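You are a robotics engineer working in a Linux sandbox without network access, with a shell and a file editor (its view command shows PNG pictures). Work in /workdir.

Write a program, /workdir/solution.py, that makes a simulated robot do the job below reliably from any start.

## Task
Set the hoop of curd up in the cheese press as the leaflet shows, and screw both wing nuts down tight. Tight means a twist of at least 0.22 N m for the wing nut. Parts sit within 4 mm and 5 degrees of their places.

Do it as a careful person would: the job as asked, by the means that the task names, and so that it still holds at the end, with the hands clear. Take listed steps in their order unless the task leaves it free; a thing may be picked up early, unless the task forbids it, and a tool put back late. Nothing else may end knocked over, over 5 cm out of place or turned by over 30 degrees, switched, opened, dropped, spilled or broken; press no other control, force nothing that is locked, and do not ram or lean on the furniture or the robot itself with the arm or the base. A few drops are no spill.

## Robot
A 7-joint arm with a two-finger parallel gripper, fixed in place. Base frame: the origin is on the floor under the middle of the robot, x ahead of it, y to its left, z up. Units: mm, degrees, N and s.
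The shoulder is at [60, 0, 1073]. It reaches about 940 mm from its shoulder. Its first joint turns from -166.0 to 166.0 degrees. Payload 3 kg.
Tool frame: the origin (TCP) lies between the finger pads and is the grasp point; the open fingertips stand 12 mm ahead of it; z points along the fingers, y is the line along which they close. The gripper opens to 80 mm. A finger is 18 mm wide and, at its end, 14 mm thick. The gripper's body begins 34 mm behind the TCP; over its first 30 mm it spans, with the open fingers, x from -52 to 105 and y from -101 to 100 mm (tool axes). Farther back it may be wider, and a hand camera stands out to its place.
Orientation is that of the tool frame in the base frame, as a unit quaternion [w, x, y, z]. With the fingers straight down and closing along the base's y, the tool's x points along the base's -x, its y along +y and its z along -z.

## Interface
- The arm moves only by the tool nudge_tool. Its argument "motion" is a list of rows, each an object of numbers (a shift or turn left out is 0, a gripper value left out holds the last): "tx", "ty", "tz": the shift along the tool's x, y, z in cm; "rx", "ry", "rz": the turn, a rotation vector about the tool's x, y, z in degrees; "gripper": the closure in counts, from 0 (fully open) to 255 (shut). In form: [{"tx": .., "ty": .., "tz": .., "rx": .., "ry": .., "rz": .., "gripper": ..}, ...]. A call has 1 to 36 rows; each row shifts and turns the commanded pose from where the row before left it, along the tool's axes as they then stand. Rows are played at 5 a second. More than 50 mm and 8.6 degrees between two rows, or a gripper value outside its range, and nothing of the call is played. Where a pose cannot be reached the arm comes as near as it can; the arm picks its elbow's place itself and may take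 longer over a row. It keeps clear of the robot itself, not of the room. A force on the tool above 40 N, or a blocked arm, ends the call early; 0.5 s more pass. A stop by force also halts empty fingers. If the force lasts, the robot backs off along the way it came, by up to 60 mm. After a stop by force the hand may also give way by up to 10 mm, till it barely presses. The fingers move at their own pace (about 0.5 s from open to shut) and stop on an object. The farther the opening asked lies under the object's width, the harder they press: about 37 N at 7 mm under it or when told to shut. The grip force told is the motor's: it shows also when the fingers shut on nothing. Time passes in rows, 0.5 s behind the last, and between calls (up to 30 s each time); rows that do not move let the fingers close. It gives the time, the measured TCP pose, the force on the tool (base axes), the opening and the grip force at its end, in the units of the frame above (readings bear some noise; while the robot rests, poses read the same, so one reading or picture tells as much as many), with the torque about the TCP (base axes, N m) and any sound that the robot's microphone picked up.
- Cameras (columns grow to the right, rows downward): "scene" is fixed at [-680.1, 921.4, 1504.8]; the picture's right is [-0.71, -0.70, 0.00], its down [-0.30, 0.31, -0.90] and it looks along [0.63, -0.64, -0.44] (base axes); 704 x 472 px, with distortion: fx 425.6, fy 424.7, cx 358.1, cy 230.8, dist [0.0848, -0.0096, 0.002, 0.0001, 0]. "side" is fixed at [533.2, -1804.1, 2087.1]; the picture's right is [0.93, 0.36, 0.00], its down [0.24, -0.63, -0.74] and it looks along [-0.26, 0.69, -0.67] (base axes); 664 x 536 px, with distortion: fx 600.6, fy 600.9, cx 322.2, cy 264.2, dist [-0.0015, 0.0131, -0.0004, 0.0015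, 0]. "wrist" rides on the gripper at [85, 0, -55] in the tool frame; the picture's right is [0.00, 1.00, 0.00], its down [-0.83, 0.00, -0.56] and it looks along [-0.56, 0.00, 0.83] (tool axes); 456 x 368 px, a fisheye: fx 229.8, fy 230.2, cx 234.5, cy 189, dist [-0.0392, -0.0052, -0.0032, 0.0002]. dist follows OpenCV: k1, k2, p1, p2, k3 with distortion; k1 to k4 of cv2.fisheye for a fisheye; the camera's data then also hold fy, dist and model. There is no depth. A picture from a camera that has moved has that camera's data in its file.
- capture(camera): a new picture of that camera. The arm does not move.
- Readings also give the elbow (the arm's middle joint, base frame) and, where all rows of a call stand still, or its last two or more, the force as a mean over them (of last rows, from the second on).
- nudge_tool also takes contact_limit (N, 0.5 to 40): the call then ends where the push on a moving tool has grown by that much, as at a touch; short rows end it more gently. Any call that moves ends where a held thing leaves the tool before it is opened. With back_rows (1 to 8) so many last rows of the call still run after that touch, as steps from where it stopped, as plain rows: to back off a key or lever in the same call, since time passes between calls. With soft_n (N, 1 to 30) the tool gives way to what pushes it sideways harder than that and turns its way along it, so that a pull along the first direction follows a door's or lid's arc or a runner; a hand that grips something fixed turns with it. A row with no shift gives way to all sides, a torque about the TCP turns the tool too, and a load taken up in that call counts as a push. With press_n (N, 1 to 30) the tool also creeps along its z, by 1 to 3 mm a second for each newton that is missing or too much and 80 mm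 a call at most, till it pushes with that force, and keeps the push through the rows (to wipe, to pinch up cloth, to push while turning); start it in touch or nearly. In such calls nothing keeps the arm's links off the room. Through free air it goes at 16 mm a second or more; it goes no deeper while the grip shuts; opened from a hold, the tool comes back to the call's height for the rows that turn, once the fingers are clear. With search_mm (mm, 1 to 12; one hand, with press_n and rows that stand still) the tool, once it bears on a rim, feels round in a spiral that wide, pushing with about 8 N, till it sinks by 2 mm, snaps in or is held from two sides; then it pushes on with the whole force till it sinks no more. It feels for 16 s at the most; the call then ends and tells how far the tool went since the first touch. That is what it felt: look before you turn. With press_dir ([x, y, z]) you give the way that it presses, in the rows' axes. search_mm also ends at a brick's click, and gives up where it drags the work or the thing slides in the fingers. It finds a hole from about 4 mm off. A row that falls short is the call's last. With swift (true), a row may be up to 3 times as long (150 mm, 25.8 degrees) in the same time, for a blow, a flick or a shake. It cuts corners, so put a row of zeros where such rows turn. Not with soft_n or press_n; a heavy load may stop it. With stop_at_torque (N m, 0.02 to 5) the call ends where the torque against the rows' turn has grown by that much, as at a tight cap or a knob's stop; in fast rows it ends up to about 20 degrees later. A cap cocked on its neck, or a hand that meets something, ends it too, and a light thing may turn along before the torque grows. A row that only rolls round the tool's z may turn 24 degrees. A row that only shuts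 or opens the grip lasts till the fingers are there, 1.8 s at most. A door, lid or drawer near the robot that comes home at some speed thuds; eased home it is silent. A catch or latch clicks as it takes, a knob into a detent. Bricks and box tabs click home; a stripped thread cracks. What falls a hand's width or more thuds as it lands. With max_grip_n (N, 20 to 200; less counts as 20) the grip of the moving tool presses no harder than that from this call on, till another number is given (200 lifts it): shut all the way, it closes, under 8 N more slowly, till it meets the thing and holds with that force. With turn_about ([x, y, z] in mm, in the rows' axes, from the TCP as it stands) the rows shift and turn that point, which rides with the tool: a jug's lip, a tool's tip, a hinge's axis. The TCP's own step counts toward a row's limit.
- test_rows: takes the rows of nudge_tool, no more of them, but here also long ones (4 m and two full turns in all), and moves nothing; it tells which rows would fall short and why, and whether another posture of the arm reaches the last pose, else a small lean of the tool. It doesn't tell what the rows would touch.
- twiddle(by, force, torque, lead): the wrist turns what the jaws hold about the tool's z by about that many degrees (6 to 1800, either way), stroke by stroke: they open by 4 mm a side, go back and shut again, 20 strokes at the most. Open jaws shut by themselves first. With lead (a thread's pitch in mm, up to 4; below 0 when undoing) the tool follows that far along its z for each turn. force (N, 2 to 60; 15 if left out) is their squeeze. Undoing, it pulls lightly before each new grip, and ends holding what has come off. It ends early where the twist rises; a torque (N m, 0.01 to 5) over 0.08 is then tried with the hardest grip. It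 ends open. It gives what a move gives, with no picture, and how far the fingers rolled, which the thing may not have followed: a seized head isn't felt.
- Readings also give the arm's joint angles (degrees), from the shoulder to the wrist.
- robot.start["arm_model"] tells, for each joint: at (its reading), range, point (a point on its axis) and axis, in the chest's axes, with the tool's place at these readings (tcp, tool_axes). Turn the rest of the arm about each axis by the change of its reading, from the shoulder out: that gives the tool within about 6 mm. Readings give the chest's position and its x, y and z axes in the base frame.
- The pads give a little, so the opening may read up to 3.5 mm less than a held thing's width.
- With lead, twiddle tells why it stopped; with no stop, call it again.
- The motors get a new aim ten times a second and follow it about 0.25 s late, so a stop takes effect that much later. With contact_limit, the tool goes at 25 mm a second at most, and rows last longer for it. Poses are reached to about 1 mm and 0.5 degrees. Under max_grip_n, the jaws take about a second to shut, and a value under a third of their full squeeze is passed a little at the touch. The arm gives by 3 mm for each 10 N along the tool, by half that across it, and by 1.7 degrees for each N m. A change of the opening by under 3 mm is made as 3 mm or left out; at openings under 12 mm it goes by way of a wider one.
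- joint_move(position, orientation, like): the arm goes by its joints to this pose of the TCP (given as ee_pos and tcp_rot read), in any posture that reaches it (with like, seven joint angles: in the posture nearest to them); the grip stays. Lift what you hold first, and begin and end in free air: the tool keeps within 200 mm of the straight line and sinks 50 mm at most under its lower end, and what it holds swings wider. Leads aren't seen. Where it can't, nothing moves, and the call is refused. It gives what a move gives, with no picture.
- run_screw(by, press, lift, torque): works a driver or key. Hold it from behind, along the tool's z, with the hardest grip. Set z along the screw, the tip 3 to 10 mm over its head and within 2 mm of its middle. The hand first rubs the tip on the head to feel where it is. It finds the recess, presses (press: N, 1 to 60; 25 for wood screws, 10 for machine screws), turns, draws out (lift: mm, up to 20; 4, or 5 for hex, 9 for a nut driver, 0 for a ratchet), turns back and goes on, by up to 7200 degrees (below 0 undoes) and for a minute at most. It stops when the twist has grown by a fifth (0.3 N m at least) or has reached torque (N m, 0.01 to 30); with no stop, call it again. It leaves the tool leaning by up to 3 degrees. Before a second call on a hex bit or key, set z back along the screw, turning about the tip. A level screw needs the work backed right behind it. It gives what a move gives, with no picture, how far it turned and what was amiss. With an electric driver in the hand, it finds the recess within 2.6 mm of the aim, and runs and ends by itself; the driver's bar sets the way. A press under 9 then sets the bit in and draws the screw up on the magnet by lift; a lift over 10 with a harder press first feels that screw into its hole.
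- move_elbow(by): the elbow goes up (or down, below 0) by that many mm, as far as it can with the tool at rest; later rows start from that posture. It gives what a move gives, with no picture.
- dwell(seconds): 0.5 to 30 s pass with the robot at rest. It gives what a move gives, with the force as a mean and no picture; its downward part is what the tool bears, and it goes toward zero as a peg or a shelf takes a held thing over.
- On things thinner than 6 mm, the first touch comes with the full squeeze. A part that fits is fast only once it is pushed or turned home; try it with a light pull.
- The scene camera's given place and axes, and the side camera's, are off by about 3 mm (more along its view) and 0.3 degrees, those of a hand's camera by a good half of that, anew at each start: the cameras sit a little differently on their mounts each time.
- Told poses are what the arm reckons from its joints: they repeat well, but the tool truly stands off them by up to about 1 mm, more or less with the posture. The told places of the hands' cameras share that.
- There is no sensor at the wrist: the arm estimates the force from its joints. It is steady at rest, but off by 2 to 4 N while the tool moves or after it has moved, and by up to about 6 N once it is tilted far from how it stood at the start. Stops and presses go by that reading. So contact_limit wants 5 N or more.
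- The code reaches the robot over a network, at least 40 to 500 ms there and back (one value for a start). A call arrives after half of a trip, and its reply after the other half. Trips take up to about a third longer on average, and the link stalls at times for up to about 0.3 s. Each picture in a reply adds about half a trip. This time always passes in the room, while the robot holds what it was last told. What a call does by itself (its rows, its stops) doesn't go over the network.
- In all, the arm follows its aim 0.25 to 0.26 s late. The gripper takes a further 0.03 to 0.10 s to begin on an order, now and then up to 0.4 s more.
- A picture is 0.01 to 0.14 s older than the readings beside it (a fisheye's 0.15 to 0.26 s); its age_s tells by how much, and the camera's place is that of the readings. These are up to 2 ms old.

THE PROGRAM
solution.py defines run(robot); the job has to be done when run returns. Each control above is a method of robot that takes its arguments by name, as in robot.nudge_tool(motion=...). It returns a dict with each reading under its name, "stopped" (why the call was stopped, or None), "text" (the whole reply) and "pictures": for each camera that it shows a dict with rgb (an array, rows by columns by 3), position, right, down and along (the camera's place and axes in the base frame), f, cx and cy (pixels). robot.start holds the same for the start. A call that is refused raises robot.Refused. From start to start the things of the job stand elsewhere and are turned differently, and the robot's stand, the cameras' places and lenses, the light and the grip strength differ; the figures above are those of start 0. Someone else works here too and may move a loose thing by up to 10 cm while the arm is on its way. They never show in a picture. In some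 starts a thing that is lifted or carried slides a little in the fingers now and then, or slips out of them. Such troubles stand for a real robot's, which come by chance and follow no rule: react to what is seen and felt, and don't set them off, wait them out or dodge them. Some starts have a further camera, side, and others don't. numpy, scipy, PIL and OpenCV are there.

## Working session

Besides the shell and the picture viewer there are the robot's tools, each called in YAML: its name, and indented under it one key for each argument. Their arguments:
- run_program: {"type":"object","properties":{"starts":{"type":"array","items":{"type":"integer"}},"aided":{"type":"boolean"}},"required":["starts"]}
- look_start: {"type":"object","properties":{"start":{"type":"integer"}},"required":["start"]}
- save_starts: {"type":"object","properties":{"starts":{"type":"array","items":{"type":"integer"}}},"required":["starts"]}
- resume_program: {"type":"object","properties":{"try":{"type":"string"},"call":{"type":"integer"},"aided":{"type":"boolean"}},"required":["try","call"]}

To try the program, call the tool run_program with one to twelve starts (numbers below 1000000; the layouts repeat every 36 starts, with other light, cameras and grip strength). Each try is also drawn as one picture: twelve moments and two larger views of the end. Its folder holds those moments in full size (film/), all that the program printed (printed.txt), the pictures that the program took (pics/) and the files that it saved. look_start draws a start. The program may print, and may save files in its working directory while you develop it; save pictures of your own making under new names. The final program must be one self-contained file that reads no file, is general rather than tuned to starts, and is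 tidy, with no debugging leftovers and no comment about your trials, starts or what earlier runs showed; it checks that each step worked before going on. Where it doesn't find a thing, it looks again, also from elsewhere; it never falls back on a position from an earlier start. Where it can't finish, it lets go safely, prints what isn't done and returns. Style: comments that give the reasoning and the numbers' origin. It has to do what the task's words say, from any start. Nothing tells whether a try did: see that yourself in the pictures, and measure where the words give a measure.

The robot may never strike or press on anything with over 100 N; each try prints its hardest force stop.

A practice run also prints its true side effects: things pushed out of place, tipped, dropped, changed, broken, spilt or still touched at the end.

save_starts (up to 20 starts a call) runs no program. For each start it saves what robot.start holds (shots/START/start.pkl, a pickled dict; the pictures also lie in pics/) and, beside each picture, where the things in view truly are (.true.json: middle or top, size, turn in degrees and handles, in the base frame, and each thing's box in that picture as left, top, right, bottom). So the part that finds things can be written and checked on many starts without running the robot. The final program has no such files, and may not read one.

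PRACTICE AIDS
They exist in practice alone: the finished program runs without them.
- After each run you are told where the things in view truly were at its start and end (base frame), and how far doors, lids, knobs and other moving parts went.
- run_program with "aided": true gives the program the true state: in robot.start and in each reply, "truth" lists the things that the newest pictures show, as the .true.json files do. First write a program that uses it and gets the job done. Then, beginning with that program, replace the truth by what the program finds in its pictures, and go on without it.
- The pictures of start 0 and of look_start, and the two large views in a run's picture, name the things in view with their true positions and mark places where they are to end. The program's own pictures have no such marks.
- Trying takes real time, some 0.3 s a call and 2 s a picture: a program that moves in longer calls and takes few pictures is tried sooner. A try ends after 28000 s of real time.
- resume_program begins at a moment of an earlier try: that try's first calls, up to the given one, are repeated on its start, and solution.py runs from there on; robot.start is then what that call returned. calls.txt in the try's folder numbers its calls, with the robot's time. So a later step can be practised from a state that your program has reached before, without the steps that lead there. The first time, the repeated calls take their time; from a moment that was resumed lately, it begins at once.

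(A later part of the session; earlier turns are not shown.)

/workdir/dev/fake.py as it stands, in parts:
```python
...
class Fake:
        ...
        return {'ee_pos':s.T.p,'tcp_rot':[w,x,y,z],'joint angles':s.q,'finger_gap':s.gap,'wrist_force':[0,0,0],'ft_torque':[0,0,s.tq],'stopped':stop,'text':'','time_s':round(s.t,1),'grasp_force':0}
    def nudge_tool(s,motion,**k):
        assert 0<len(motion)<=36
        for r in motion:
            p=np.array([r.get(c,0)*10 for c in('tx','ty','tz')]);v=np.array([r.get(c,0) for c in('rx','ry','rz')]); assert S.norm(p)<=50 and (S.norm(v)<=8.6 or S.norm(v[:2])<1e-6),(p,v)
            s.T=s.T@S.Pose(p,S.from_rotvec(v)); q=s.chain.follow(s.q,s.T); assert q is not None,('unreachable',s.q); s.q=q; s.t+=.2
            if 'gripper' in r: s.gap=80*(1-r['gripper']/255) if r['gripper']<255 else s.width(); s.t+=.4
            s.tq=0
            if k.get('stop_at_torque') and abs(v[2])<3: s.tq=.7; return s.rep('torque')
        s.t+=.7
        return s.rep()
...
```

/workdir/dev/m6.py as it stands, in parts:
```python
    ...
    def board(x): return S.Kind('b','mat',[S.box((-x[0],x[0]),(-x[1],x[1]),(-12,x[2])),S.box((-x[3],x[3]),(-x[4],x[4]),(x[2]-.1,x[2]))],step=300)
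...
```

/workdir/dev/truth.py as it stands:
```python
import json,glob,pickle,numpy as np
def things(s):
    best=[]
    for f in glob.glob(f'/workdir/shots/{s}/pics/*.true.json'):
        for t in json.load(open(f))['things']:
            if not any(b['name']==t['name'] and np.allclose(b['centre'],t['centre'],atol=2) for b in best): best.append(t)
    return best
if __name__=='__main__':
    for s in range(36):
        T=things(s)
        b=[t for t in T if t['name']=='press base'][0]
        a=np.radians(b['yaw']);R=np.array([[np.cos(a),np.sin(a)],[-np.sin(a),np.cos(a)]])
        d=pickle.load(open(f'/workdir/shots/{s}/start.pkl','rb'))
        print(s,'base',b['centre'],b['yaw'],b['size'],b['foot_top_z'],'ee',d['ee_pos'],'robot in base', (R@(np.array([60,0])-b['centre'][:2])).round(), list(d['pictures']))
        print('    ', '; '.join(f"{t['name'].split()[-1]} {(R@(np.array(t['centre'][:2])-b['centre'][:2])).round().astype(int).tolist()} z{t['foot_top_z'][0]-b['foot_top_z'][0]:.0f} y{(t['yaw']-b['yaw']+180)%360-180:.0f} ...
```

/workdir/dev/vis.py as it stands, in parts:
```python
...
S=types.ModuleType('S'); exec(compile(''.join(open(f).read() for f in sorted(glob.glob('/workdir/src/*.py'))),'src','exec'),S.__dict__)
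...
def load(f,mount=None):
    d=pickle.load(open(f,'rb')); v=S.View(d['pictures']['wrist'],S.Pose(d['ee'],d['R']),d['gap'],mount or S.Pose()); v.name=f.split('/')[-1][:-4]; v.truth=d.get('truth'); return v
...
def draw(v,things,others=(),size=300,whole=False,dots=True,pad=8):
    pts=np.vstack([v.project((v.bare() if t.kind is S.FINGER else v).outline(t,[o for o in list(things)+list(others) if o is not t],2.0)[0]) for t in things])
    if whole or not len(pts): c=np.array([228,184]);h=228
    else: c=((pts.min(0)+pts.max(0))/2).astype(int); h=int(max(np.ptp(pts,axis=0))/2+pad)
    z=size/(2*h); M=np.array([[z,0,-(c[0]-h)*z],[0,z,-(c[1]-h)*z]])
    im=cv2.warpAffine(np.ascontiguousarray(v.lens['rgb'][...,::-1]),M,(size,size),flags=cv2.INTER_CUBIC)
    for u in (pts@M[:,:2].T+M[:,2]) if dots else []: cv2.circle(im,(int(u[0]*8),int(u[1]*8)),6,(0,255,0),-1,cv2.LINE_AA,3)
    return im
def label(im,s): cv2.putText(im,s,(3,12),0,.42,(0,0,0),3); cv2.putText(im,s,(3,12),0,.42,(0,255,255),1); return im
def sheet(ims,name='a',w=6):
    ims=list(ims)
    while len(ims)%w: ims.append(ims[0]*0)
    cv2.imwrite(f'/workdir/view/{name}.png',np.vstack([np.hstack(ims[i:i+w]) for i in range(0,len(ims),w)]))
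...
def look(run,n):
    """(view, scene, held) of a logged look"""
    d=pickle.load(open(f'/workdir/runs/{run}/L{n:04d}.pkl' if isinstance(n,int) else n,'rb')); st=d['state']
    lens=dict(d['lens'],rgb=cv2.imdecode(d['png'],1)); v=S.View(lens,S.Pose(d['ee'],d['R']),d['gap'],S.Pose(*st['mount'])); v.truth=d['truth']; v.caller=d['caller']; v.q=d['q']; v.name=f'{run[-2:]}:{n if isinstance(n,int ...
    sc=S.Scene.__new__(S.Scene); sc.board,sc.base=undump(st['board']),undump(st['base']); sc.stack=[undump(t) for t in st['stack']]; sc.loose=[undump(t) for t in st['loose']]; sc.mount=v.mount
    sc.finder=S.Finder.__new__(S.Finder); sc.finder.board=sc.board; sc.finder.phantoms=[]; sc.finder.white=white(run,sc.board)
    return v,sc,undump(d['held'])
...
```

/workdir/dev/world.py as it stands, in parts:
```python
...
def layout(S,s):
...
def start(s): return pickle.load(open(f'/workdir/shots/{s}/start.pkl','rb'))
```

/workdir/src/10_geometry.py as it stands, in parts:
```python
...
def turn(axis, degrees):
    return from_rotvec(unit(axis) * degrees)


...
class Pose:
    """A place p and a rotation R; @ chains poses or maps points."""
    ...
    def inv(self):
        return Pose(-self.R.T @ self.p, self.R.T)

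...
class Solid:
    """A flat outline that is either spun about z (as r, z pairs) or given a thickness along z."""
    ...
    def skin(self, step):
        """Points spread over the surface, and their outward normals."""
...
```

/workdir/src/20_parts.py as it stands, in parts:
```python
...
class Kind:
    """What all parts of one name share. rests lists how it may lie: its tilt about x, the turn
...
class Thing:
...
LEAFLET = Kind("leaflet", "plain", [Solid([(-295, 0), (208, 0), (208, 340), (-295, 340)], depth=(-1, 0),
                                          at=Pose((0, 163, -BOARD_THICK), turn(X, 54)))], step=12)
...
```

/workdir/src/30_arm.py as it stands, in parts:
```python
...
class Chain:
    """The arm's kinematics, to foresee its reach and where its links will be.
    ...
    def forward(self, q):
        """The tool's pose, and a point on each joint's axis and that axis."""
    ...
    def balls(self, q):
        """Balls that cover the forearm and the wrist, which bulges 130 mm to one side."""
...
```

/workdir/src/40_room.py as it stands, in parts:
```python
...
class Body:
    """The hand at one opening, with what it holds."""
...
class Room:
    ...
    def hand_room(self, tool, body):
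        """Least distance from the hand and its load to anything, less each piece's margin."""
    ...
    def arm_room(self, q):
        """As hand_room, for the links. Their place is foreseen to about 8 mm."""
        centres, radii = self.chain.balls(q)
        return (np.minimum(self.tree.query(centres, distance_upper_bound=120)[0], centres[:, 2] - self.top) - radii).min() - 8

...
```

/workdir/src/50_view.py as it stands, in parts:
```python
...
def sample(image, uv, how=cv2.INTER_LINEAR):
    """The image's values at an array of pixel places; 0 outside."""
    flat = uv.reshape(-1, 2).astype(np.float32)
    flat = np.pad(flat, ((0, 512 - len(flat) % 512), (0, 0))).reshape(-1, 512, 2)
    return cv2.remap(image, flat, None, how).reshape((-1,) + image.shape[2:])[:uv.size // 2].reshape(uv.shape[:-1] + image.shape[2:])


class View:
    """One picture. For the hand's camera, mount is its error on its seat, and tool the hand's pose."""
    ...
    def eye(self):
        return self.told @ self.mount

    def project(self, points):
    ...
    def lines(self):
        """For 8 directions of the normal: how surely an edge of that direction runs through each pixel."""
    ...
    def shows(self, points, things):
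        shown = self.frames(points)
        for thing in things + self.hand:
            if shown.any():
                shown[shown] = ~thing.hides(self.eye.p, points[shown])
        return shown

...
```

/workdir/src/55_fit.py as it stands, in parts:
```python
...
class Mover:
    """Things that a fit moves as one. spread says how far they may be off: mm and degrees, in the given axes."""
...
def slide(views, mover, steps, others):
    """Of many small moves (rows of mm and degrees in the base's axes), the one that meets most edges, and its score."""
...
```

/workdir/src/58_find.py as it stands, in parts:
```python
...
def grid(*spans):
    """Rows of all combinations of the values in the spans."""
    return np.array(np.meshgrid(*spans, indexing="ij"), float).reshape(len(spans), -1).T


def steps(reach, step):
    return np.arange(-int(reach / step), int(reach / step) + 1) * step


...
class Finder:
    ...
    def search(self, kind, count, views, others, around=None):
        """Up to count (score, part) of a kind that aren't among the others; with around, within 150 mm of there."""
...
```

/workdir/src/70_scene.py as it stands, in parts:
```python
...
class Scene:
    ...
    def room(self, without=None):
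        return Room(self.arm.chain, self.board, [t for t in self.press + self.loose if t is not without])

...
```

run_program:
  starts: [105,83,92,93,96,103,74,78]
  aided: true

```text
start 105: the program ran to its end; ended at 1214 s after 580 calls; force stops 1, the hardest at 40 N; side effects: none; picture: runs/027_start105/film.png
truly, at the start (base frame, mm): press base middle [590.0, 343.0, 862.0], turned -45.0 degrees; drip pan middle [488.0, 495.0, 760.0], turned -45.0 degrees; drain cup middle [377.0, 397.0, 766.0], turned -89.0 degrees; cheese hoop middle [392.0, 584.0, 797.0], turned -48.0 degrees; follower disc middle [847.0, 187.0, 772.0], turned 172.0 degrees; pusher block middle [808.0, 37.0, 762.0], turned -144.0 degrees; cross bar middle [520.0, 216.0, 761.0], turned -45.0 degrees; press spring middle [750.0, 285.0, 767.0], turned -29.0 degrees; brass collar middle [643.0, 184.0, 768.0], turned -45.0 degrees; press spring middle [783.0, -2.0, 755.0], turned -26.0 degrees; brass collar middle [682.0, 145.0, 768.0], turned -45.0 degrees; wing nut middle [730.0, 204.0, 764.0], turned -27.0 degrees; wing nut middle [746.0, 108.0, 764.0], turned -123.0 degrees
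truly, at the end (base frame, mm): press base middle [592.0, 343.0, 862.0], turned -45.0 degrees; drip pan middle [591.0, 343.0, 785.0], turned -42.0 degrees; drain cup middle [592.0, 345.0, 794.0], turned -87.0 degrees; cheese hoop middle [592.0, 344.0, 830.0], turned -47.0 degrees; follower disc middle [591.0, 344.0, 865.0], turned 142.0 degrees; pusher block middle [592.0, 344.0, 887.0], turned 50.0 degrees; cross bar middle [592.0, 344.0, 914.0], turned -45.0 degrees; press spring middle [534.0, 402.0, 938.0], turned -29.0 degrees; brass collar middle [650.0, 286.0, 957.0], turned -63.0 degrees; press spring middle [650.0, 286.0, 938.0], turned 12.0 degrees; brass collar middle [534.0, 402.0, 957.0], turned -60.0 degrees; wing nut middle [650.0, 285.0, 972.0], turned 80.0 degrees; wing nut middle [534.0, 401.0, 973.0], turned -75.0 degrees; parts board middle [563.0, 315.0, 755.0], turned -45.0 degrees

start 83: the program ran to its end; ended at 1342 s after 787 calls; force stops 3, the hardest at 48 N; side effects: none; picture: runs/027_start83/film.png
truly, at the start (base frame, mm): press base middle [590.0, 414.0, 862.0], turned -45.0 degrees; drip pan middle [488.0, 566.0, 760.0], turned -45.0 degrees; drain cup middle [284.0, 513.0, 766.0], turned 143.0 degrees; cheese hoop middle [363.0, 636.0, 797.0], turned -159.0 degrees; follower disc middle [853.0, 148.0, 760.0], turned 24.0 degrees; pusher block middle [673.0, 132.0, 770.0], turned -86.0 degrees; cross bar middle [520.0, 286.0, 761.0], turned -45.0 degrees; press spring middle [763.0, 371.0, 767.0], turned -80.0 degrees; brass collar middle [643.0, 255.0, 768.0], turned -45.0 degrees; press spring middle [901.0, 212.0, 755.0], turned -82.0 degrees; wing nut middle [771.0, 298.0, 764.0], turned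 -129.0 degrees; wing nut middle [755.0, 76.0, 750.0], turned 51.0 degrees; parts board middle [562.0, 385.0, 755.0], turned -45.0 degrees
truly, at the end (base frame, mm): press base middle [587.0, 416.0, 862.0], turned -45.0 degrees; drip pan middle [586.0, 416.0, 785.0], turned -56.0 degrees; drain cup middle [587.0, 416.0, 795.0], turned 142.0 degrees; cheese hoop middle [586.0, 416.0, 831.0], turned -160.0 degrees; follower disc middle [586.0, 416.0, 866.0], turned 40.0 degrees; pusher block middle [586.0, 415.0, 888.0], turned -86.0 degrees; cross bar middle [587.0, 416.0, 916.0], turned -45.0 degrees; press spring middle [529.0, 474.0, 934.0], turned -81.0 degrees; brass collar middle [529.0, 475.0, 953.0], turned -30.0 degrees; press spring middle [645.0, 358.0, 947.0], turned -73.0 degrees; wing nut middle [529.0, 474.0, 974.0], turned 75.0 degrees; wing nut middle [760.0, 79.0, 748.0], turned 91.0 degrees; parts board middle [562.0, 385.0, 755.0], turned -45.0 degrees
follower: no way to bring the follower to its place
cross bar: the cross bar isn't in the fingers
wing nut: the wing nut isn't in the fingers
wing nut: stopped on the way: stopped in row 14: the force on the tool passed its limit at 48 N (the readings are from after the stop); the commanded pose is now the measured one
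wing nut: the wing nut isn't in sight
wing nut: no way to grip the wing nut
wing nut: stopped on the way: stopped in row 14: the force on the tool passed its limit at 45 N (the readings are from after the stop); the commanded pose is now the measured one
wing nut: stopped on the way: stopped in row 14: the force on the tool passed its limit at 42 N (the readings are from after the stop); the commanded pose is now the measured one
Stopped: stopped on the way: stopped in row 14: the force on the tool passed its limit at 42 N (the readings are from after the stop); the commanded pose is now the measured one. Not done: wing nut, tightening the nuts.

start 92: the program ran to its end; ended at 935 s after 606 calls; force stops 0; side effects: none; picture: runs/027_start92/film.png
truly, at the start (base frame, mm): press base middle [555.0, 378.0, 862.0], turned -45.0 degrees; drip pan middle [453.0, 530.0, 760.0], turned -45.0 degrees; drain cup middle [349.0, 390.0, 766.0], turned 125.0 degrees; cheese hoop middle [273.0, 508.0, 797.0], turned -111.0 degrees; follower disc middle [781.0, 216.0, 772.0], turned -45.0 degrees; pusher block middle [725.0, 26.0, 758.0], turned 23.0 degrees; cross bar middle [484.0, 251.0, 761.0], turned -45.0 degrees; press spring middle [697.0, 372.0, 767.0], turned 70.0 degrees; brass collar middle [608.0, 219.0, 768.0], turned -45.0 degrees; press spring middle [732.0, 101.0, 767.0], turned 102.0 degrees; brass collar middle [647.0, 180.0, 768.0], turned -45.0 degrees; wing nut middle [812.0, 124.0, 752.0], turned -140.0 degrees; wing nut middle [706.0, 160.0, 764.0], turned 48.0 degrees; parts board middle [527.0, 350.0, 755.0], turned -45.0 degrees; leaflet middle [722.0, 533.0, 873.0], turned -44.0 degrees
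truly, at the end (base frame, mm): press base middle [554.0, 377.0, 862.0], turned -46.0 degrees; drip pan middle [552.0, 376.0, 785.0], turned 61.0 degrees; drain cup middle [554.0, 375.0, 794.0], turned 129.0 degrees; cheese hoop middle [554.0, 375.0, 830.0], turned -112.0 degrees; follower disc middle [555.0, 376.0, 865.0], turned -61.0 degrees; pusher block middle [555.0, 375.0, 887.0], turned 22.0 degrees; cross bar middle [554.0, 376.0, 914.0], turned -46.0 degrees; press spring middle [497.0, 435.0, 938.0], turned 71.0 degrees; brass collar middle [497.0, 435.0, 957.0], turned -47.0 degrees; press spring middle [611.0, 317.0, 938.0], turned 102.0 degrees; brass collar middle [611.0, 317.0, 957.0], turned -48.0 degrees; wing nut middle [611.0, 318.0, 973.0], turned -89.0 degrees; wing nut middle [497.0, 435.0, 972.0], turned -153.0 degrees; parts board middle [527.0, 350.0, 755.0], turned -45.0 degrees
wing nut: the wing nut isn't in the fingers

start 93: the program ran to its end; ended at 993 s after 621 calls; force stops 3, the hardest at 41 N; side effects: none; picture: runs/027_start93/film.png
truly, at the start (base frame, mm): press base middle [484.0, 378.0, 862.0], turned -45.0 degrees; drip pan middle [382.0, 530.0, 760.0], turned -45.0 degrees; drain cup middle [297.0, 417.0, 766.0], turned -45.0 degrees; cheese hoop middle [244.0, 589.0, 797.0], turned -94.0 degrees; follower disc middle [725.0, 104.0, 766.0], turned -126.0 degrees; pusher block middle [798.0, 172.0, 758.0], turned 10.0 degrees; cross bar middle [414.0, 251.0, 761.0], turned -45.0 degrees; press spring middle [523.0, 31.0, 749.0], turned 133.0 degrees; brass collar middle [537.0, 219.0, 768.0], turned -45.0 degrees; press spring middle [729.0, 268.0, 767.0], turned 174.0 degrees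; brass collar middle [576.0, 181.0, 768.0], turned -45.0 degrees; wing nut middle [677.0, 224.0, 764.0], turned 158.0 degrees; wing nut middle [652.0, 42.0, 750.0], turned 77.0 degrees
truly, at the end (base frame, mm): press base middle [483.0, 378.0, 862.0], turned -45.0 degrees; drip pan middle [482.0, 377.0, 785.0], turned -13.0 degrees; drain cup middle [483.0, 379.0, 795.0], turned -44.0 degrees; cheese hoop middle [483.0, 379.0, 831.0], turned -94.0 degrees; follower disc middle [484.0, 378.0, 866.0], turned -155.0 degrees; pusher block middle [484.0, 378.0, 888.0], turned 9.0 degrees; cross bar middle [483.0, 378.0, 915.0], turned -45.0 degrees; press spring middle [542.0, 321.0, 939.0], turned 140.0 degrees; brass collar middle [425.0, 435.0, 958.0], turned -44.0 degrees; press spring middle [425.0, 436.0, 939.0], turned -165.0 degrees; brass collar middle [541.0, 321.0, 958.0], turned -45.0 degrees; wing nut middle [425.0, 436.0, 974.0], turned -37.0 degrees; wing nut middle [650.0, 57.0, 750.0], turned 91.0 degrees; parts board middle [456.0, 350.0, 755.0], turned -45.0 degrees
wing nut: the wing nut isn't in the fingers
wing nut: stopped on the way: stopped in row 19: the force on the tool passed its limit at 41 N (the readings are from after the stop); the commanded pose is now the measured one
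wing nut: stopped on the way: stopped in row 20: the force on the tool passed its limit at 40 N (the readings are from after the stop); the commanded pose is now the measured one
wing nut: no way to grip the wing nut
wing nut: stopped on the way: stopped in row 19: the force on the tool passed its limit at 40 N (the readings are from after the stop); the commanded pose is now the measured one
wing nut: no way to grip the wing nut
Stopped: no way to grip the wing nut. Not done: wing nut, tightening the nuts.

start 96: the program ran to its end; ended at 800 s after 484 calls; force stops 0; side effects: none; picture: runs/027_start96/film.png
truly, at the start (base frame, mm): press base middle [660.0, -125.0, 862.0], turned -90.0 degrees; drip pan middle [695.0, 55.0, 760.0], turned -90.0 degrees; drain cup middle [555.0, 35.0, 766.0], turned -90.0 degrees; cheese hoop middle [573.0, 182.0, 797.0], turned -168.0 degrees; follower disc middle [739.0, -424.0, 772.0], turned 57.0 degrees; pusher block middle [614.0, -425.0, 770.0], turned 173.0 degrees; cross bar middle [520.0, -165.0, 761.0], turned -90.0 degrees; press spring middle [475.0, -356.0, 767.0], turned -119.0 degrees; brass collar middle [585.0, -275.0, 768.0], turned -90.0 degrees; press spring middle [748.0, -335.0, 767.0], turned -36.0 degrees; brass collar middle [585.0, -330.0, 768.0], turned -90.0 degrees; wing nut middle [520.0, -325.0, 764.0], turned -90.0 degrees; wing nut middle [555.0, -475.0, 750.0], turned 7.0 degrees
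truly, at the end (base frame, mm): press base middle [660.0, -125.0, 862.0], turned -90.0 degrees; drip pan middle [659.0, -123.0, 785.0], turned 17.0 degrees; drain cup middle [660.0, -125.0, 795.0], turned -91.0 degrees; cheese hoop middle [660.0, -125.0, 831.0], turned -167.0 degrees; follower disc middle [660.0, -125.0, 866.0], turned 27.0 degrees; pusher block middle [660.0, -125.0, 888.0], turned 174.0 degrees; cross bar middle [660.0, -124.0, 915.0], turned -90.0 degrees; press spring middle [660.0, -207.0, 939.0], turned -119.0 degrees; brass collar middle [660.0, -43.0, 958.0], turned -89.0 degrees; press spring middle [659.0, -44.0, 939.0], turned -19.0 degrees; brass collar middle [660.0, -207.0, 958.0], turned -75.0 degrees; wing nut middle [660.0, -43.0, 974.0], turned 90.0 degrees; wing nut middle [545.0, -471.0, 748.0], turned -37.0 degrees; parts board middle [620.0, -125.0, 755.0], turned -90.0 degrees
wing nut: the wing nut isn't in the fingers
wing nut: no way to grip the wing nut
wing nut: no way to grip the wing nut
wing nut: no way to grip the wing nut
wing nut: no way to grip the wing nut
wing nut: no way to grip the wing nut
Stopped: no way to grip the wing nut. Not done: wing nut, tightening the nuts.

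start 103: the program ran to its end; ended at 915 s after 594 calls; force stops 0; side effects: none; picture: runs/027_start103/film.png
truly, at the start (base frame, mm): press base middle [626.0, 378.0, 862.0], turned -45.0 degrees; drip pan middle [523.0, 530.0, 760.0], turned -45.0 degrees; drain cup middle [438.0, 417.0, 766.0], turned -45.0 degrees; cheese hoop middle [391.0, 528.0, 797.0], turned -45.0 degrees; follower disc middle [909.0, 165.0, 768.0], turned -131.0 degrees; pusher block middle [793.0, 32.0, 758.0], turned -28.0 degrees; cross bar middle [555.0, 251.0, 761.0], turned -45.0 degrees; press spring middle [549.0, 150.0, 749.0], turned 135.0 degrees; brass collar middle [679.0, 219.0, 768.0], turned -45.0 degrees; press spring middle [671.0, 125.0, 767.0], turned -149.0 degrees; brass collar middle [718.0, 180.0, 768.0], turned -45.0 degrees; wing nut middle [850.0, 93.0, 752.0], turned 98.0 degrees; wing nut middle [783.0, 174.0, 764.0], turned -107.0 degrees; parts board middle [598.0, 350.0, 755.0], turned -45.0 degrees
truly, at the end (base frame, mm): press base middle [627.0, 379.0, 862.0], turned -45.0 degrees; drip pan middle [626.0, 379.0, 785.0], turned 79.0 degrees; drain cup middle [627.0, 378.0, 794.0], turned -42.0 degrees; cheese hoop middle [626.0, 379.0, 830.0], turned -45.0 degrees; follower disc middle [626.0, 379.0, 865.0], turned 101.0 degrees; pusher block middle [626.0, 379.0, 887.0], turned -29.0 degrees; cross bar middle [627.0, 379.0, 914.0], turned 134.0 degrees; press spring middle [684.0, 320.0, 938.0], turned -122.0 degrees; brass collar middle [685.0, 320.0, 957.0], turned -49.0 degrees; press spring middle [569.0, 437.0, 938.0], turned -150.0 degrees; brass collar middle [569.0, 437.0, 957.0], turned -32.0 degrees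; wing nut middle [685.0, 320.0, 973.0], turned 102.0 degrees; wing nut middle [569.0, 437.0, 972.0], turned 33.0 degrees; parts board middle [598.0, 350.0, 755.0], turned -45.0 degrees
follower: no way to bring the follower to its place
spring: the spring isn't in the fingers

start 74: the program ran to its end; ended at 995 s after 557 calls; force stops 0; side effects: none; picture: runs/027_start74/film.png
truly, at the start (base frame, mm): press base middle [626.0, 379.0, 862.0], turned -45.0 degrees; drip pan middle [523.0, 531.0, 760.0], turned -45.0 degrees; drain cup middle [438.0, 417.0, 766.0], turned -45.0 degrees; cheese hoop middle [325.0, 477.0, 797.0], turned 24.0 degrees; follower disc middle [935.0, 166.0, 766.0], turned -21.0 degrees; pusher block middle [788.0, 145.0, 770.0], turned -45.0 degrees; cross bar middle [555.0, 251.0, 761.0], turned -45.0 degrees; press spring middle [434.0, 259.0, 749.0], turned -49.0 degrees; brass collar middle [679.0, 219.0, 768.0], turned -45.0 degrees; press spring middle [760.0, 223.0, 767.0], turned -45.0 degrees; brass collar middle [718.0, 181.0, 768.0], turned -45.0 degrees; wing nut middle [749.0, 121.0, 764.0], turned -45.0 degrees; wing nut middle [807.0, 69.0, 752.0], turned 30.0 degrees
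truly, at the end (base frame, mm): press base middle [627.0, 381.0, 862.0], turned -46.0 degrees; drip pan middle [627.0, 379.0, 785.0], turned -2.0 degrees; drain cup middle [627.0, 380.0, 794.0], turned -49.0 degrees; cheese hoop middle [627.0, 380.0, 830.0], turned 23.0 degrees; follower disc middle [628.0, 381.0, 865.0], turned -51.0 degrees; pusher block middle [627.0, 381.0, 887.0], turned -45.0 degrees; cross bar middle [627.0, 380.0, 914.0], turned -45.0 degrees; press spring middle [685.0, 322.0, 938.0], turned -80.0 degrees; brass collar middle [569.0, 439.0, 957.0], turned -34.0 degrees; press spring middle [570.0, 438.0, 938.0], turned -47.0 degrees; brass collar middle [683.0, 322.0, 957.0], turned -69.0 degrees; wing nut middle [569.0, 439.0, 972.0], turned 66.0 degrees; wing nut middle [684.0, 322.0, 973.0], turned 89.0 degrees; parts board middle [598.0, 351.0, 755.0], turned -45.0 degrees

start 78: the program ran to its end; ended at 2602 s after 1811 calls; force stops 0; side effects: none; picture: runs/027_start78/film.png
truly, at the start (base frame, mm): press base middle [555.0, 378.0, 862.0], turned -45.0 degrees; drip pan middle [387.0, 593.0, 760.0], turned -32.0 degrees; drain cup middle [368.0, 417.0, 766.0], turned -45.0 degrees; cheese hoop middle [272.0, 494.0, 797.0], turned 50.0 degrees; follower disc middle [871.0, 196.0, 768.0], turned -102.0 degrees; pusher block middle [688.0, 124.0, 770.0], turned 19.0 degrees; cross bar middle [484.0, 251.0, 761.0], turned -45.0 degrees; press spring middle [463.0, 177.0, 749.0], turned 139.0 degrees; brass collar middle [608.0, 219.0, 768.0], turned -45.0 degrees; press spring middle [714.0, 28.0, 755.0], turned 166.0 degrees; brass collar middle [647.0, 180.0, 768.0], turned -45.0 degrees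; wing nut middle [598.0, 138.0, 764.0], turned -45.0 degrees; wing nut middle [730.0, 197.0, 764.0], turned -10.0 degrees
truly, at the end (base frame, mm): press base middle [550.0, 373.0, 862.0], turned -45.0 degrees; drip pan middle [549.0, 371.0, 785.0], turned 74.0 degrees; drain cup middle [547.0, 370.0, 794.0], turned 148.0 degrees; cheese hoop middle [546.0, 370.0, 830.0], turned 19.0 degrees; follower disc middle [545.0, 369.0, 865.0], turned 109.0 degrees; pusher block middle [545.0, 369.0, 887.0], turned 19.0 degrees; cross bar middle [550.0, 373.0, 914.0], turned -45.0 degrees; press spring middle [608.0, 314.0, 938.0], turned 1.0 degrees; brass collar middle [609.0, 314.0, 957.0], turned -51.0 degrees; press spring middle [492.0, 432.0, 937.0], turned 132.0 degrees; brass collar middle [492.0, 431.0, 956.0], turned -50.0 degrees; wing nut middle [608.0, 315.0, 973.0], turned 45.0 degrees; wing nut middle [492.0, 431.0, 972.0], turned 130.0 degrees; parts board middle [525.0, 348.0, 755.0], turned -45.0 degrees
hoop: the hoop isn't in the fingers
follower: no way to bring the follower to its place
cross bar: the cross bar doesn't go into its place
cross bar: the cross bar doesn't go into its place
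spring: the spring isn't in the fingers
```

```bash
cd /workdir; for r in 83 93 96; do echo "== $r"; awk '/done wing nut/{f=1} f' runs/027_start$r/log.txt | grep -vE "wind|sight_press|sight_seated|grip_nut|put_in|pick TROUBLE" | sed -e 's/   */ /g' -e 's/wing nut //' -e 's/nudge_tool //' -e 's/; the commanded.*//' | cut -c1-150 | head -14; done
```

```text
== 83
[ 389 584.2] decide tilt41 at[338.9 -87.3 10.1] lean18 pitch30 cost107.4 gap63 press=False steps1 cpu1.7
[ 393 592.4] relocate tilt90.2/90 err[1.1 1.6 0. ] moved 21.3 
[ 393 592.4] decide tilt90 at[355.7 -82.1 -1.9] lean25 pitch65 cost118.6 gap63 press=False steps1 
[ 405 611.0] relocate tilt90.3/90 err[ 0.8 1.6 -0.8] moved 0.9 
[ 405 611.0] decide tilt90 at[355.5 -82.3 -2.7] lean25 pitch65 cost118.6 gap63 press=False steps1 
[ 409 619.5] relocate tilt89.8/90 err[ 0.2 -0.5 -0.7] moved 2.2 
[ 411 623.4] {'contact_limit': 6} STOP stopped in row 10: the force on the tool changed by as much as was asked
[ 427 644.2] survey 
 tilt87.2/125 err[-6.1 -4.8 1.9] cpu4.1
[ 427 644.2] decide None 
[ 437 669.7] joint_move {} STOP None F [1.0, 0.4, -1.7] T [0.0, 0.13, -0.2] gap 79.9 q [ -63. 52. 101. 122. -52. 79. -174.]
[ 441 673.9] relocate None cpu4.0
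[ 453 695.6] survey 
 tilt91.4/0 err[ -63.1 -228.7 -224.2] cpu3.5
== 93
[ 340 494.2] decide None 
[ 352 513.6] relocate tilt89.3/90 err[-0.9 -1.8 0.5] moved 1.0 
[ 352 513.6] decide tilt89 at[356.2 -80.3 -1.3] lean44 pitch45 cost116.2 gap63 press=False steps1 
[ 356 519.0] relocate tilt89.3/90 err[ 0.1 -1.7 0.4] moved 1.1 
[ 358 523.2] {'contact_limit': 6} STOP stopped in row 10: the force on the tool changed by as much as was asked
[ 374 541.4] survey 
 tilt90.8/90 err[154.2 312.4 -0.2] cpu3.6
[ 374 541.4] decide None 
[ 375 549.8] {} STOP stopped in row 19: the force on the tool passed its limit at 41 N (the readings are from after the stop)
[ 388 565.3] survey 
 tilt89.1/90 err[135.2 288.5 -0.3] cpu3.2
[ 388 565.3] decide None 
[ 393 580.4] {} STOP stopped in row 20: the force on the tool passed its limit at 40 N (the readings are from after the stop)
[ 406 597.0] survey 
== 96
[ 334 526.6] decide tilt88 at[350.6 -65.4 -2.1] lean23 pitch65 cost118.6 gap63 press=False steps1 
[ 346 548.6] relocate tilt88.6/90 err[-0.6 -0.3 -0.2] moved 1.4 
[ 346 548.6] decide tilt89 at[349.3 -65.1 -1.9] lean24 pitch65 cost118.6 gap63 press=False steps1 
[ 350 558.2] relocate tilt89.6/90 err[ 0.3 0.4 -0.4] moved 1.2 
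[ 368 585.4] survey 
 tilt122.6/125 err[-1.2 -0.2 2.8] cpu3.5
[ 368 585.4] decide None 
[ 380 608.8] relocate tilt125.8/125 err[-0.2 0.5 0.6] moved 2.5 cpu4.4
[ 380 608.8] decide None 
[ 393 632.0] survey 
 tilt122.9/125 err[-1.1 0.6 4.1] cpu4.2
[ 393 632.0] decide None 
[ 403 655.7] joint_move {} STOP None F [2.0, 1.3, 0.5] T [-0.15, 0.28, 0.07] gap 80.0 q [-33. -10. 2. 134. 0. 56. 102.]
[ 407 660.2] relocate tilt125.8/125 err[-0.5 0.3 0.6] moved 3.6 
```

```bash
cd /workdir/dev; python3 - <<'EOF'
from vis import *
ims=[]
for run,lo,hi in (('027_start83',394,409),('027_start93',341,356),('027_start96',335,350),('027_start96',369,393)):
    k=0
    for f in sorted(glob.glob(f'/workdir/runs/{run}/L*.pkl')):
        n=int(f[-8:-4])
        if lo<=n<=hi and k<4:
            v,sc,h=look(run,n)
            if v.caller=='look_from' or v.caller=='reach':
                b=[t for t in sc.loose if t.kind is S.NUT]
                if b: ims.append(label(draw(v,b[:1],size=200,dots=False,pad=12),f'{v.name} {np.round(sc.board.pose.inv()@v.eye.p).astype(int)}')); k+=1
    while len(ims)%4: ims.append(ims[0]*0)
sheet(ims,w=4)
EOF
```

```text
(no output)
```

View /workdir/view/a.png

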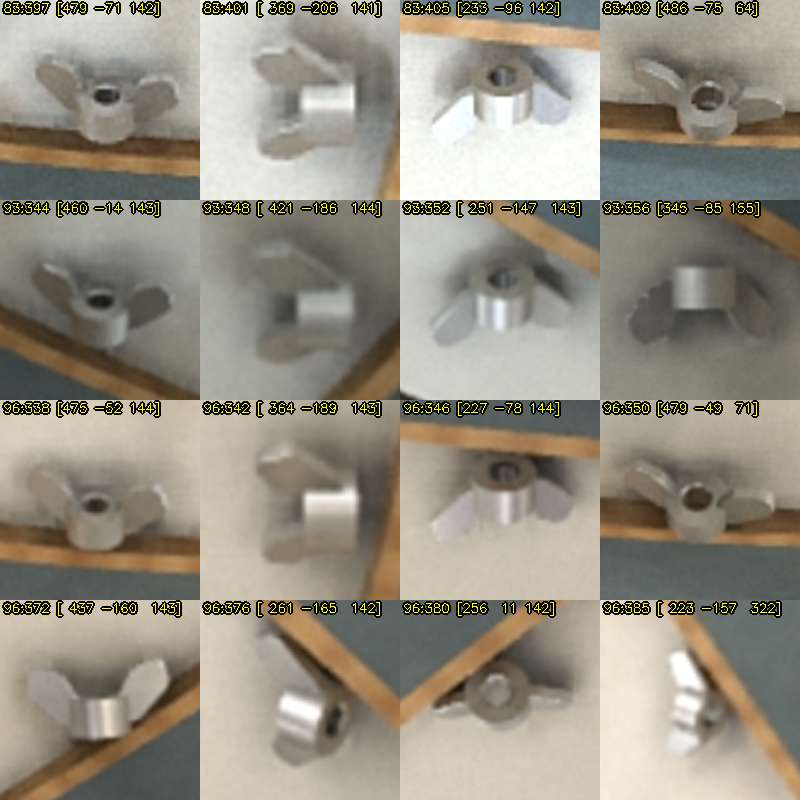

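```bash
cd /workdir; for r in 105 83 93; do echo == $r; grep -B2 "passed its limit" runs/027_start$r/log.txt | grep -v TROUBLE | sed -e 's/   */ /g' -e 's/stopped in row \([0-9]*\).*measured one/row \1/' -e 's/stopped in row \([0-9]*\).*the comm[a-z ]*/row \1 /' | cut -c1-190 | head -7; done; cd dev; python3 - <<'EOF'
from vis import *
import re
for r in (105,83,93):
    run=f'027_start{r}'; v,sc,h=look(run,sorted(glob.glob(f'/workdir/runs/{run}/L*.pkl'))[5]); ch=S.Chain(world.start(r%36))
    for l in open(f'/workdir/runs/{run}/log.txt'):
        if 'passed its limit' in l and ' q [' in l:
            q=np.array(re.search(r' q \[(.*)\]',l).group(1).split(),float); T=ch.forward(q)[0]; B=sc.board.pose.inv()@T; F=eval(re.search(r' F (\[.*?\])',l).group(1))
            print(r,'tcp',B.p,'z',B.axis,'x',B.R[:,0],'F',sc.board.pose.R.T@F,'arm room',sc.room().arm_room(q).round(),'wrist',sc.board.pose.inv()@ch.balls(q)[0][2])
EOF
```

```text
== 105
[ 290 541.2] decide collar tilt0 at[149.7 -35.4 16.1] lean0 pitch0 cost0.0 gap41 press=True steps1 
[ 294 548.5] relocate collar tilt0.0/0 err[ 2. -0.6 -0.2] moved 1.4 
[ 298 556.0] nudge_tool {} STOP row 1 F [-1.4, -0.3, -0.4] T [0.06, -0.22, 0.01] gap 23.1 q [ 20. 39. -3. 111. 4. 30. -120.]
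== 83
[ 479 742.1] decide None 
[ 485 762.3] joint_move {} STOP None F [-0.7, 0.1, -1.0] T [0.1, 0.02, -0.07] gap 79.5 q [ 13. -3. 9. 127. 1. 56. 6.]
[ 486 766.0] nudge_tool {} STOP row 14 F [5.6, 2.8, 3.2] T [-0.27, 0.79, -0.33] gap 79.5 q [26. 69. 9. 33. -7. 82. 15.]
--
[ 739 1243.4] decide None 
[ 741 1252.5] joint_move {} STOP None F [0.3, 0.3, -1.4] T [-0.01, 0.08, -0.07] gap 79.5 q [ 25. -9. 9. 133. 2. 56. -13.]
[ 742 1256.1] nudge_tool {} STOP row 14 F [0.4, 0.7, 0.8] T [-0.05, 0.1, -0.03] gap 79.5 q [33. 57. 9. 60. -8. 68. -4.]
== 93
 wing nut tilt90.8/90 err[154.2 312.4 -0.2] cpu3.6
[ 374 541.4] decide None 
[ 375 549.8] nudge_tool {} STOP row 19 F [0.1, -1.1, 0.2] T [0.04, -0.11, -0.03] gap 50.0 q [ 22. 66. 7. 46. -7. 68. -36.]
--
 wing nut tilt89.1/90 err[135.2 288.5 -0.3] cpu3.2
[ 388 565.3] decide None 
[ 393 580.4] nudge_tool {} STOP row 20 F [1.7, -1.0, 0.5] T [0.06, 0.1, -0.1] gap 79.6 q [ 22. 65. 1. 44. -0. 70. -87.]Traceback (most recent call last):
  File "<stdin>", line 8, in <module>
  File "src", line 1289, in room
AttributeError: 'Scene' object has no attribute 'arm'
```

```bash
cd /workdir/dev; python3 - <<'EOF'
from vis import *
import re
for r in (83,93):
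    run=f'027_start{r}'; v,sc,h=look(run,sorted(glob.glob(f'/workdir/runs/{run}/L*.pkl'))[-8]); ch=S.Chain(world.start(r%36)); sc.arm=types.SimpleNamespace(chain=ch)
    for l in open(f'/workdir/runs/{run}/log.txt'):
        if 'passed its limit' in l and ' q [' in l:
            q=np.array(re.search(r' q \[(.*)\]',l).group(1).split(),float); T=ch.forward(q)[0]; B=sc.board.pose.inv()@T
            print(r,'tcp',B.p,'z',B.axis,'x',B.R[:,0],'arm room',round(sc.room().arm_room(q)),round(sc.room().hand_room(T,S.Body(80))),'wrist',sc.board.pose.inv()@ch.balls(q)[0][2])
EOF
sed -n '/ 29[48] /p;/ 299 /p;/ 30[0-9] /p' ../runs/027_start105/log.txt | cut -c1-230 | head -5; ls ../runs/027_start93/film
```

```text
83 tcp [132.15 134.01 148.42] z [-0.04 -0.05 -1.  ] x [-0.49 -0.87  0.07] arm room 244 -6 wrist [ 41.53  80.34 362.66]
83 tcp [  7.46 127.91 113.65] z [-0.01 -0.08 -1.  ] x [ 0.01 -1.    0.08] arm room 34 -7 wrist [-75.58  61.36 327.35]
83 tcp [-66.85 133.79 116.87] z [ 0.   -0.06 -1.  ] x [ 0.   -1.    0.06] arm room 32 -10 wrist [-166.31   79.15  326.9 ]
93 tcp [236.66 224.35 102.63] z [ 0.  0. -1.] x [ 0.32 -0.95 -0.  ] arm room 55 6 wrist [133.16 163.57 308.99]
93 tcp [271.9  215.67 127.71] z [-0.01  0.02 -1.  ] x [ 0.9  -0.43 -0.02] arm room 224 16 wrist [165.87 160.48 334.36]
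93 tcp [181.09 244.84 114.11] z [ 0.01  0.02 -1.  ] x [-0.99 -0.12 -0.01] arm room 43 -25 wrist [ 79.76 177.4  319.47]
[ 294  548.5] relocate collar tilt0.0/0 err[ 2.  -0.6 -0.2] moved 1.4 
[ 298  556.0]    nudge_tool {} STOP stopped in row 1: the force on the tool passed its limit at 40 N (the readings are from after the stop); the commanded pose is now the measured one F [-1.4, -0.3, -0.4] T [0.06, -0.22, 0.01] gap
[ 299  558.0] pick gap 23.1 F[-0.5 -0.2 -1.8] 
[ 302  562.8] sight_held score 0.53 collar tilt0.3/0 err[ 1.6 -0.9  0.2] slid [ 0.  -0.6 -0.  -0.  -0.2 -0. ] 
[ 302  562.8] sight_press True press base tilt0.0/0 err[ 1.1  0.2 -0.2] dyaw0.1 
00_0s.png
01_43s.png
02_83s.png
03_122s.png
04_175s.png
05_244s.png
06_307s.png
07_425s.png
08_586s.png
09_726s.png
10_851s.png
11_993s.png
```

```bash
cd /workdir; python3 - <<'EOF'
import cv2,numpy as np,glob
a=cv2.imread('runs/027_start93/film/08_586s.png'); print(a.shape)
fs=sorted(glob.glob('shots/21/pics/*.png')); print(fs)
b=cv2.imread([f for f in fs if 'scene' in f][0])
h=400; out=np.hstack([cv2.resize(x,(int(x.shape[1]*h/x.shape[0]),h),interpolation=cv2.INTER_AREA) for x in (a,b)]); cv2.imwrite('view/a.png',out)
EOF
```

```text
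(400, 640, 3)
['shots/21/pics/000_scene.png', 'shots/21/pics/000_side.png', 'shots/21/pics/000_wrist.png']
```

View /workdir/view/a.png

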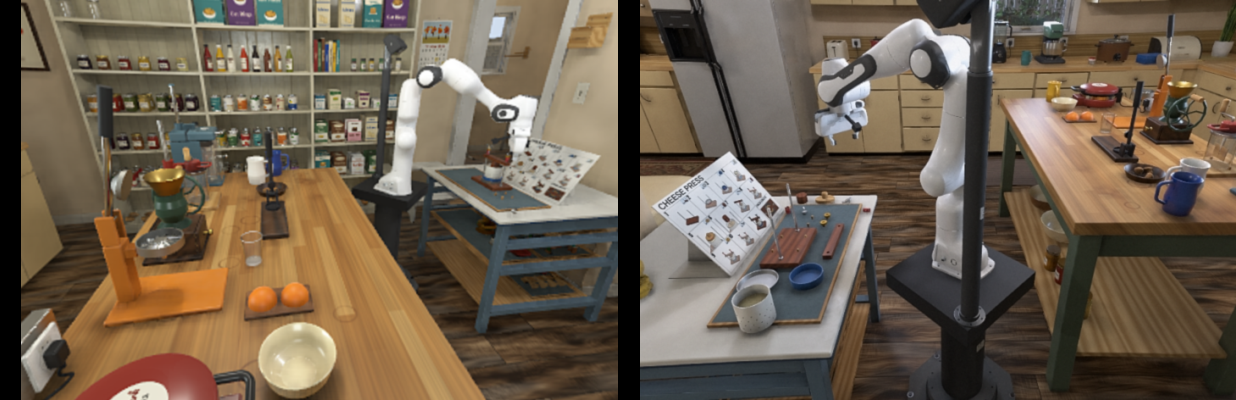

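```bash
cd /workdir/dev; python3 - <<'EOF'
from vis import *
from truth import things
for n in range(36):
    b,P=world.layout(S,n)
    L=[t for t in things(n) if t['name']=='leaflet']
    if L: t=L[0]; print(n,np.round(b.pose.inv()@np.array(t['centre'],float)),t.get('size'),t['yaw'],t['tilt'],end=' | ')
    else: print(n,'-',end=' | ')
ims=[]
for n in (366,370,374,396):
  for f in sorted(glob.glob('/workdir/runs/027_start93/L*.pkl')):
    if int(f[-8:-4])==n:
        v,sc,h=look('027_start93',n); im=np.ascontiguousarray(v.lens['rgb'][...,::-1]).copy()
        for p in v.project(sc.board.pose@S.LEAFLET.skin[np.abs(S.LEAFLET.normals[:,0])>.9]): cv2.circle(im,tuple(p.astype(int).tolist()),1,(0,255,0),-1)
        for t in sc.loose: cv2.circle(im,tuple(v.project(t.middle).astype(int).tolist()),9,(0,0,255),1)
        ims.append(label(im,v.name))
sheet(ims[:3],w=3)
EOF
```

```text
0 - | 1 - | 2 - | 3 [-44. 271. 121.] [420.0, 193.0, 265.0] -43.0 0 | 4 - | 5 - | 6 - | 7 - | 8 - | 9 - | 10 [-22. 278. 121.] [420.0, 193.0, 265.0] -42.0 0 | 11 - | 12 - | 13 - | 14 - | 15 - | 16 - | 17 - | 18 - | 19 - | 20 - | 21 - | 22 - | 23 - | 24 - | 25 - | 26 - | 27 [-66. 270. 121.] [420.0, 193.0, 265.0] -47.0 0 | 28 - | 29 - | 30 - | 31 - | 32 [-16. 278. 121.] [420.0, 193.0, 265.0] -43.0 0 | 33 - | 34 - | 35 - | 
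```

View /workdir/view/a.png

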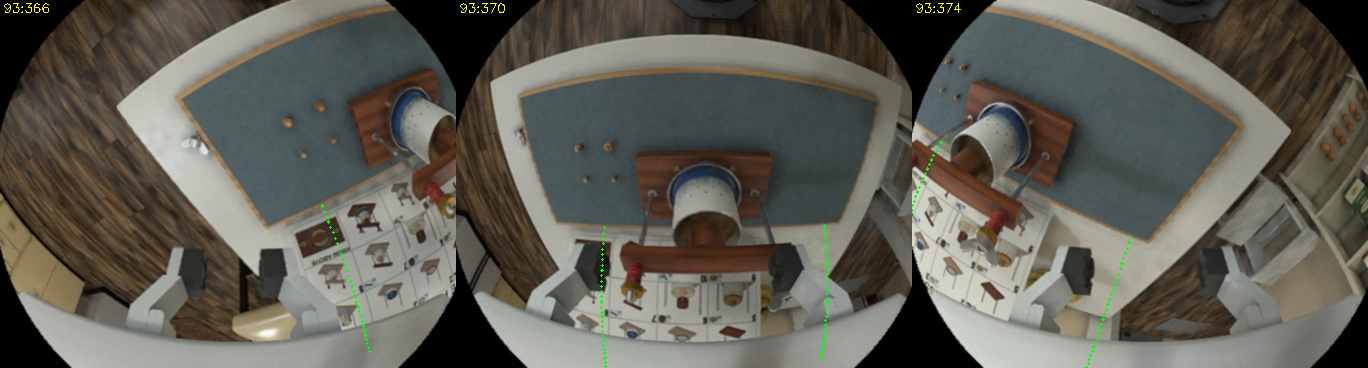

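```bash
cd /workdir/dev; python3 - <<'EOF'
from vis import *
K=S.Kind("l","plain",[S.Solid([(-210,0),(210,0),(210,327),(-210,327)],depth=(-1,0),at=S.Pose((0,-96.5,-12),S.turn(S.X,54)))],step=30)
ims=[]
for n in range(36):
    b,P=world.layout(S,n); st=world.start(n); vs=[S.View(p) for k,p in st['pictures'].items() if k!='wrist']
    t=S.Thing(K,b.pose@S.Pose((0,272,0)))
    mv=S.grid(S.steps(160,3),S.steps(40,3),[0],[0],[0],S.steps(5,1)); mv[:,:3]=mv[:,:3]@b.pose.R.T
    m,sc=S.slide(vs,S.Mover([t],1),mv,[])
    d=b.pose.R.T@m[:3]; far=[f'{p.kind.name[-6:]}{np.round(b.pose.inv()@p.middle)[:2].astype(int).tolist()}' for p in P if (b.pose.inv()@p.middle)[1]>115]
    print(n,f'x{d[0]:.0f} y{272+d[1]:.0f} a{m[5]:.0f} s{sc:.2f}',*far,end=' | ')
EOF
```

```text
0 x-48 y245 a4 s0.62 spring[114, 130] ng nut[362, 127] | 1 x-27 y257 a0 s0.61 | 2 x-45 y266 a2 s0.69 | 3 x-51 y236 a4 s0.66 llower[310, 129] | 4 x63 y242 a1 s0.50 | 5 x-9 y233 a4 s0.50 spring[156, 137] spring[271, 132] | 6 x3 y260 a2 s0.52 llower[352, 135] | 7 x54 y251 a3 s0.57 | 8 x-45 y236 a2 s0.57 llower[292, 124] | 9 x-12 y236 a-2 s0.58 llower[358, 130] | 10 x-42 y248 a4 s0.60 llower[346, 135] spring[242, 180] | 11 x-42 y254 a0 s0.56 spring[153, 132] spring[363, 117] | 12 x6 y248 a0 s0.60 | 13 x9 y263 a3 s0.55 llower[339, 143] | 14 x-81 y266 a2 s0.58 | 15 x21 y257 a3 s0.48 spring[179, 121] | 16 x-36 y233 a2 s0.57 | 17 x-63 y242 a-1 s0.60 | 18 x51 y254 a3 s0.65 spring[206, 128] | 19 x-42 y311 a1 s0.45 | 20 x3 y254 a1 s0.58 spring[105, 136] | 21 x84 y236 a-2 s0.55  block[368, 116] spring[251, 135] | 22 x-15 y266 a4 s0.66 | 23 x-42 y272 a1 s0.55 | 24 x-30 y275 a-2 s0.59 llower[299, 119] spring[210, 128] | 25 x-27 y257 a2 s0.56 llower[324, 146] | 26 x-30 y290 a1 s0.48 | 27 x-69 y233 a0 s0.47 spring[274, 174] ng nut[350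, 124] | 28 x9 y248 a2 s0.59 | 29 x-3 y251 a-1 s0.64 llower[353, 116] | 30 x-114 y236 a4 s0.49 | 31 x-72 y242 a2 s0.58 | 32 x-18 y266 a2 s0.58 | 33 x-36 y257 a4 s0.63 | 34 x-30 y245 a2 s0.54 | 35 x-15 y266 a-1 s0.56 llower[286, 139] | 
```

```bash
cd /workdir/dev; cat > t12.py <<'EOF'
from vis import *
K=S.Kind("l","plain",[S.Solid([(-210,0),(210,0),(210,327),(-210,327)],depth=(-1,0),at=S.Pose((0,-96.5,-12),S.turn(S.X,54)))],step=30)
for run in [os.path.basename(r) for r in sorted(glob.glob('/workdir/runs/018_*')+glob.glob('/workdir/runs/027_*'))]:
    fs=sorted(glob.glob(f'/workdir/runs/{run}/L*.pkl')); _,sc,_=look(run,fs[3]); vs=[look(run,f)[0] for f in fs[:3]]
    for v in vs: v.mount=sc.mount
    b=sc.board; true=None
    for f in fs:
        L=[t for t in pickle.load(open(f,'rb'))['truth'] or [] if t['name']=='leaflet']
        if L: true=np.round(b.pose.inv()@np.array(L[0]['centre'],float))[:2]; break
    # print density
    xs=S.steps(420,4); pts=b.pose@S.Pose((0,178,-12),S.turn(S.X,54))@S.grid(xs,np.arange(10,130,4),[0])
    num=np.zeros(len(pts));den=np.zeros(len(pts))
    for v in vs:
        w=v.shows(pts,sc.press+sc.loose); num+=w*S.sample(v.lines.max(0),v.project(pts)); den+=w
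    prof=num.reshape(len(xs),-1).sum(1)/(den.reshape(len(xs),-1).sum(1)+1)
    best=[]
    for x in S.steps(120,6):
        t=S.Thing(K,b.pose@S.Pose((x,272,0)))
        mv=S.grid(S.steps(3,1.5),S.steps(16,1.5),[0],[0],[0],S.steps(4,.5)); mv[:,:3]=mv[:,:3]@b.pose.R.T
        m,s=S.slide(vs,S.Mover([t],1),mv,sc.press+sc.loose); d=b.pose.R.T@m[:3]; best.append((round(s,2),round(x+d[0]),round(272+d[1]),m[5]))
    best.sort(reverse=True); second=[c for c in best if abs(c[1]-best[0][1])>25][0]
    win=[(prof[np.abs(xs-x)<210].sum(),x) for x in S.steps(120,4)]
    print(run[4:],'true',true,'slide',[float(x) for x in best[0]],'2nd',float(second[0]),'print',max(win)[1])
EOF
OMP_NUM_THREADS=1 python3 t12.py
```

```text
start38 true [-31. 276.] slide [0.75, -31.0, 281.0, 0.5] 2nd 0.7 print -32
start47 true [-42. 272.] slide [0.68, -48.0, 278.0, -1.0] 2nd 0.61 print -48
start56 true [  6. 267.] slide [0.84, 9.0, 272.0, 1.5] 2nd 0.72 print 8
start57 true [ 86. 274.] slide [0.74, 90.0, 280.0, -2.0] 2nd 0.6 print 84
start63 true [-67. 271.] slide [0.59, 48.0, 268.0, -4.0] 2nd 0.59 print -72
start64 true [ 15. 266.] slide [0.72, 10.0, 272.0, 1.5] 2nd 0.61 print 12
start69 true [-24. 268.] slide [0.79, -27.0, 274.0, 2.5] 2nd 0.67 print -28
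start72 true [-47. 270.] slide [0.66, -50.0, 278.0, 2.5] 2nd 0.62 print -48
start103 true [-84. 273.] slide [0.71, -87.0, 281.0, 1.0] 2nd 0.6 print -88
start105 true [-24. 268.] slide [0.71, -26.0, 275.0, 2.5] 2nd 0.6 print -28
start74 true [-30. 274.] slide [0.8, -32.0, 280.0, 0.0] 2nd 0.65 print -28
start78 true [ 18. 274.] slide [0.79, 21.0, 280.0, 0.5] 2nd 0.71 print 20
start83 true [-39. 271.] slide [0.69, -44.0, 278.0, -1.0] 2nd 0.62 print -44
start92 true [  9. 267.] slide [0.78, 4.0, 272.0, 1.5] 2nd 0.65 print 8
start93 true [ 87. 275.] slide [0.71, 87.0, 280.0, -1.5] 2nd 0.6 print 80
start96 true [-38. 277.] slide [0.77, -39.0, 281.0, -2.5] 2nd 0.66 print -40
```

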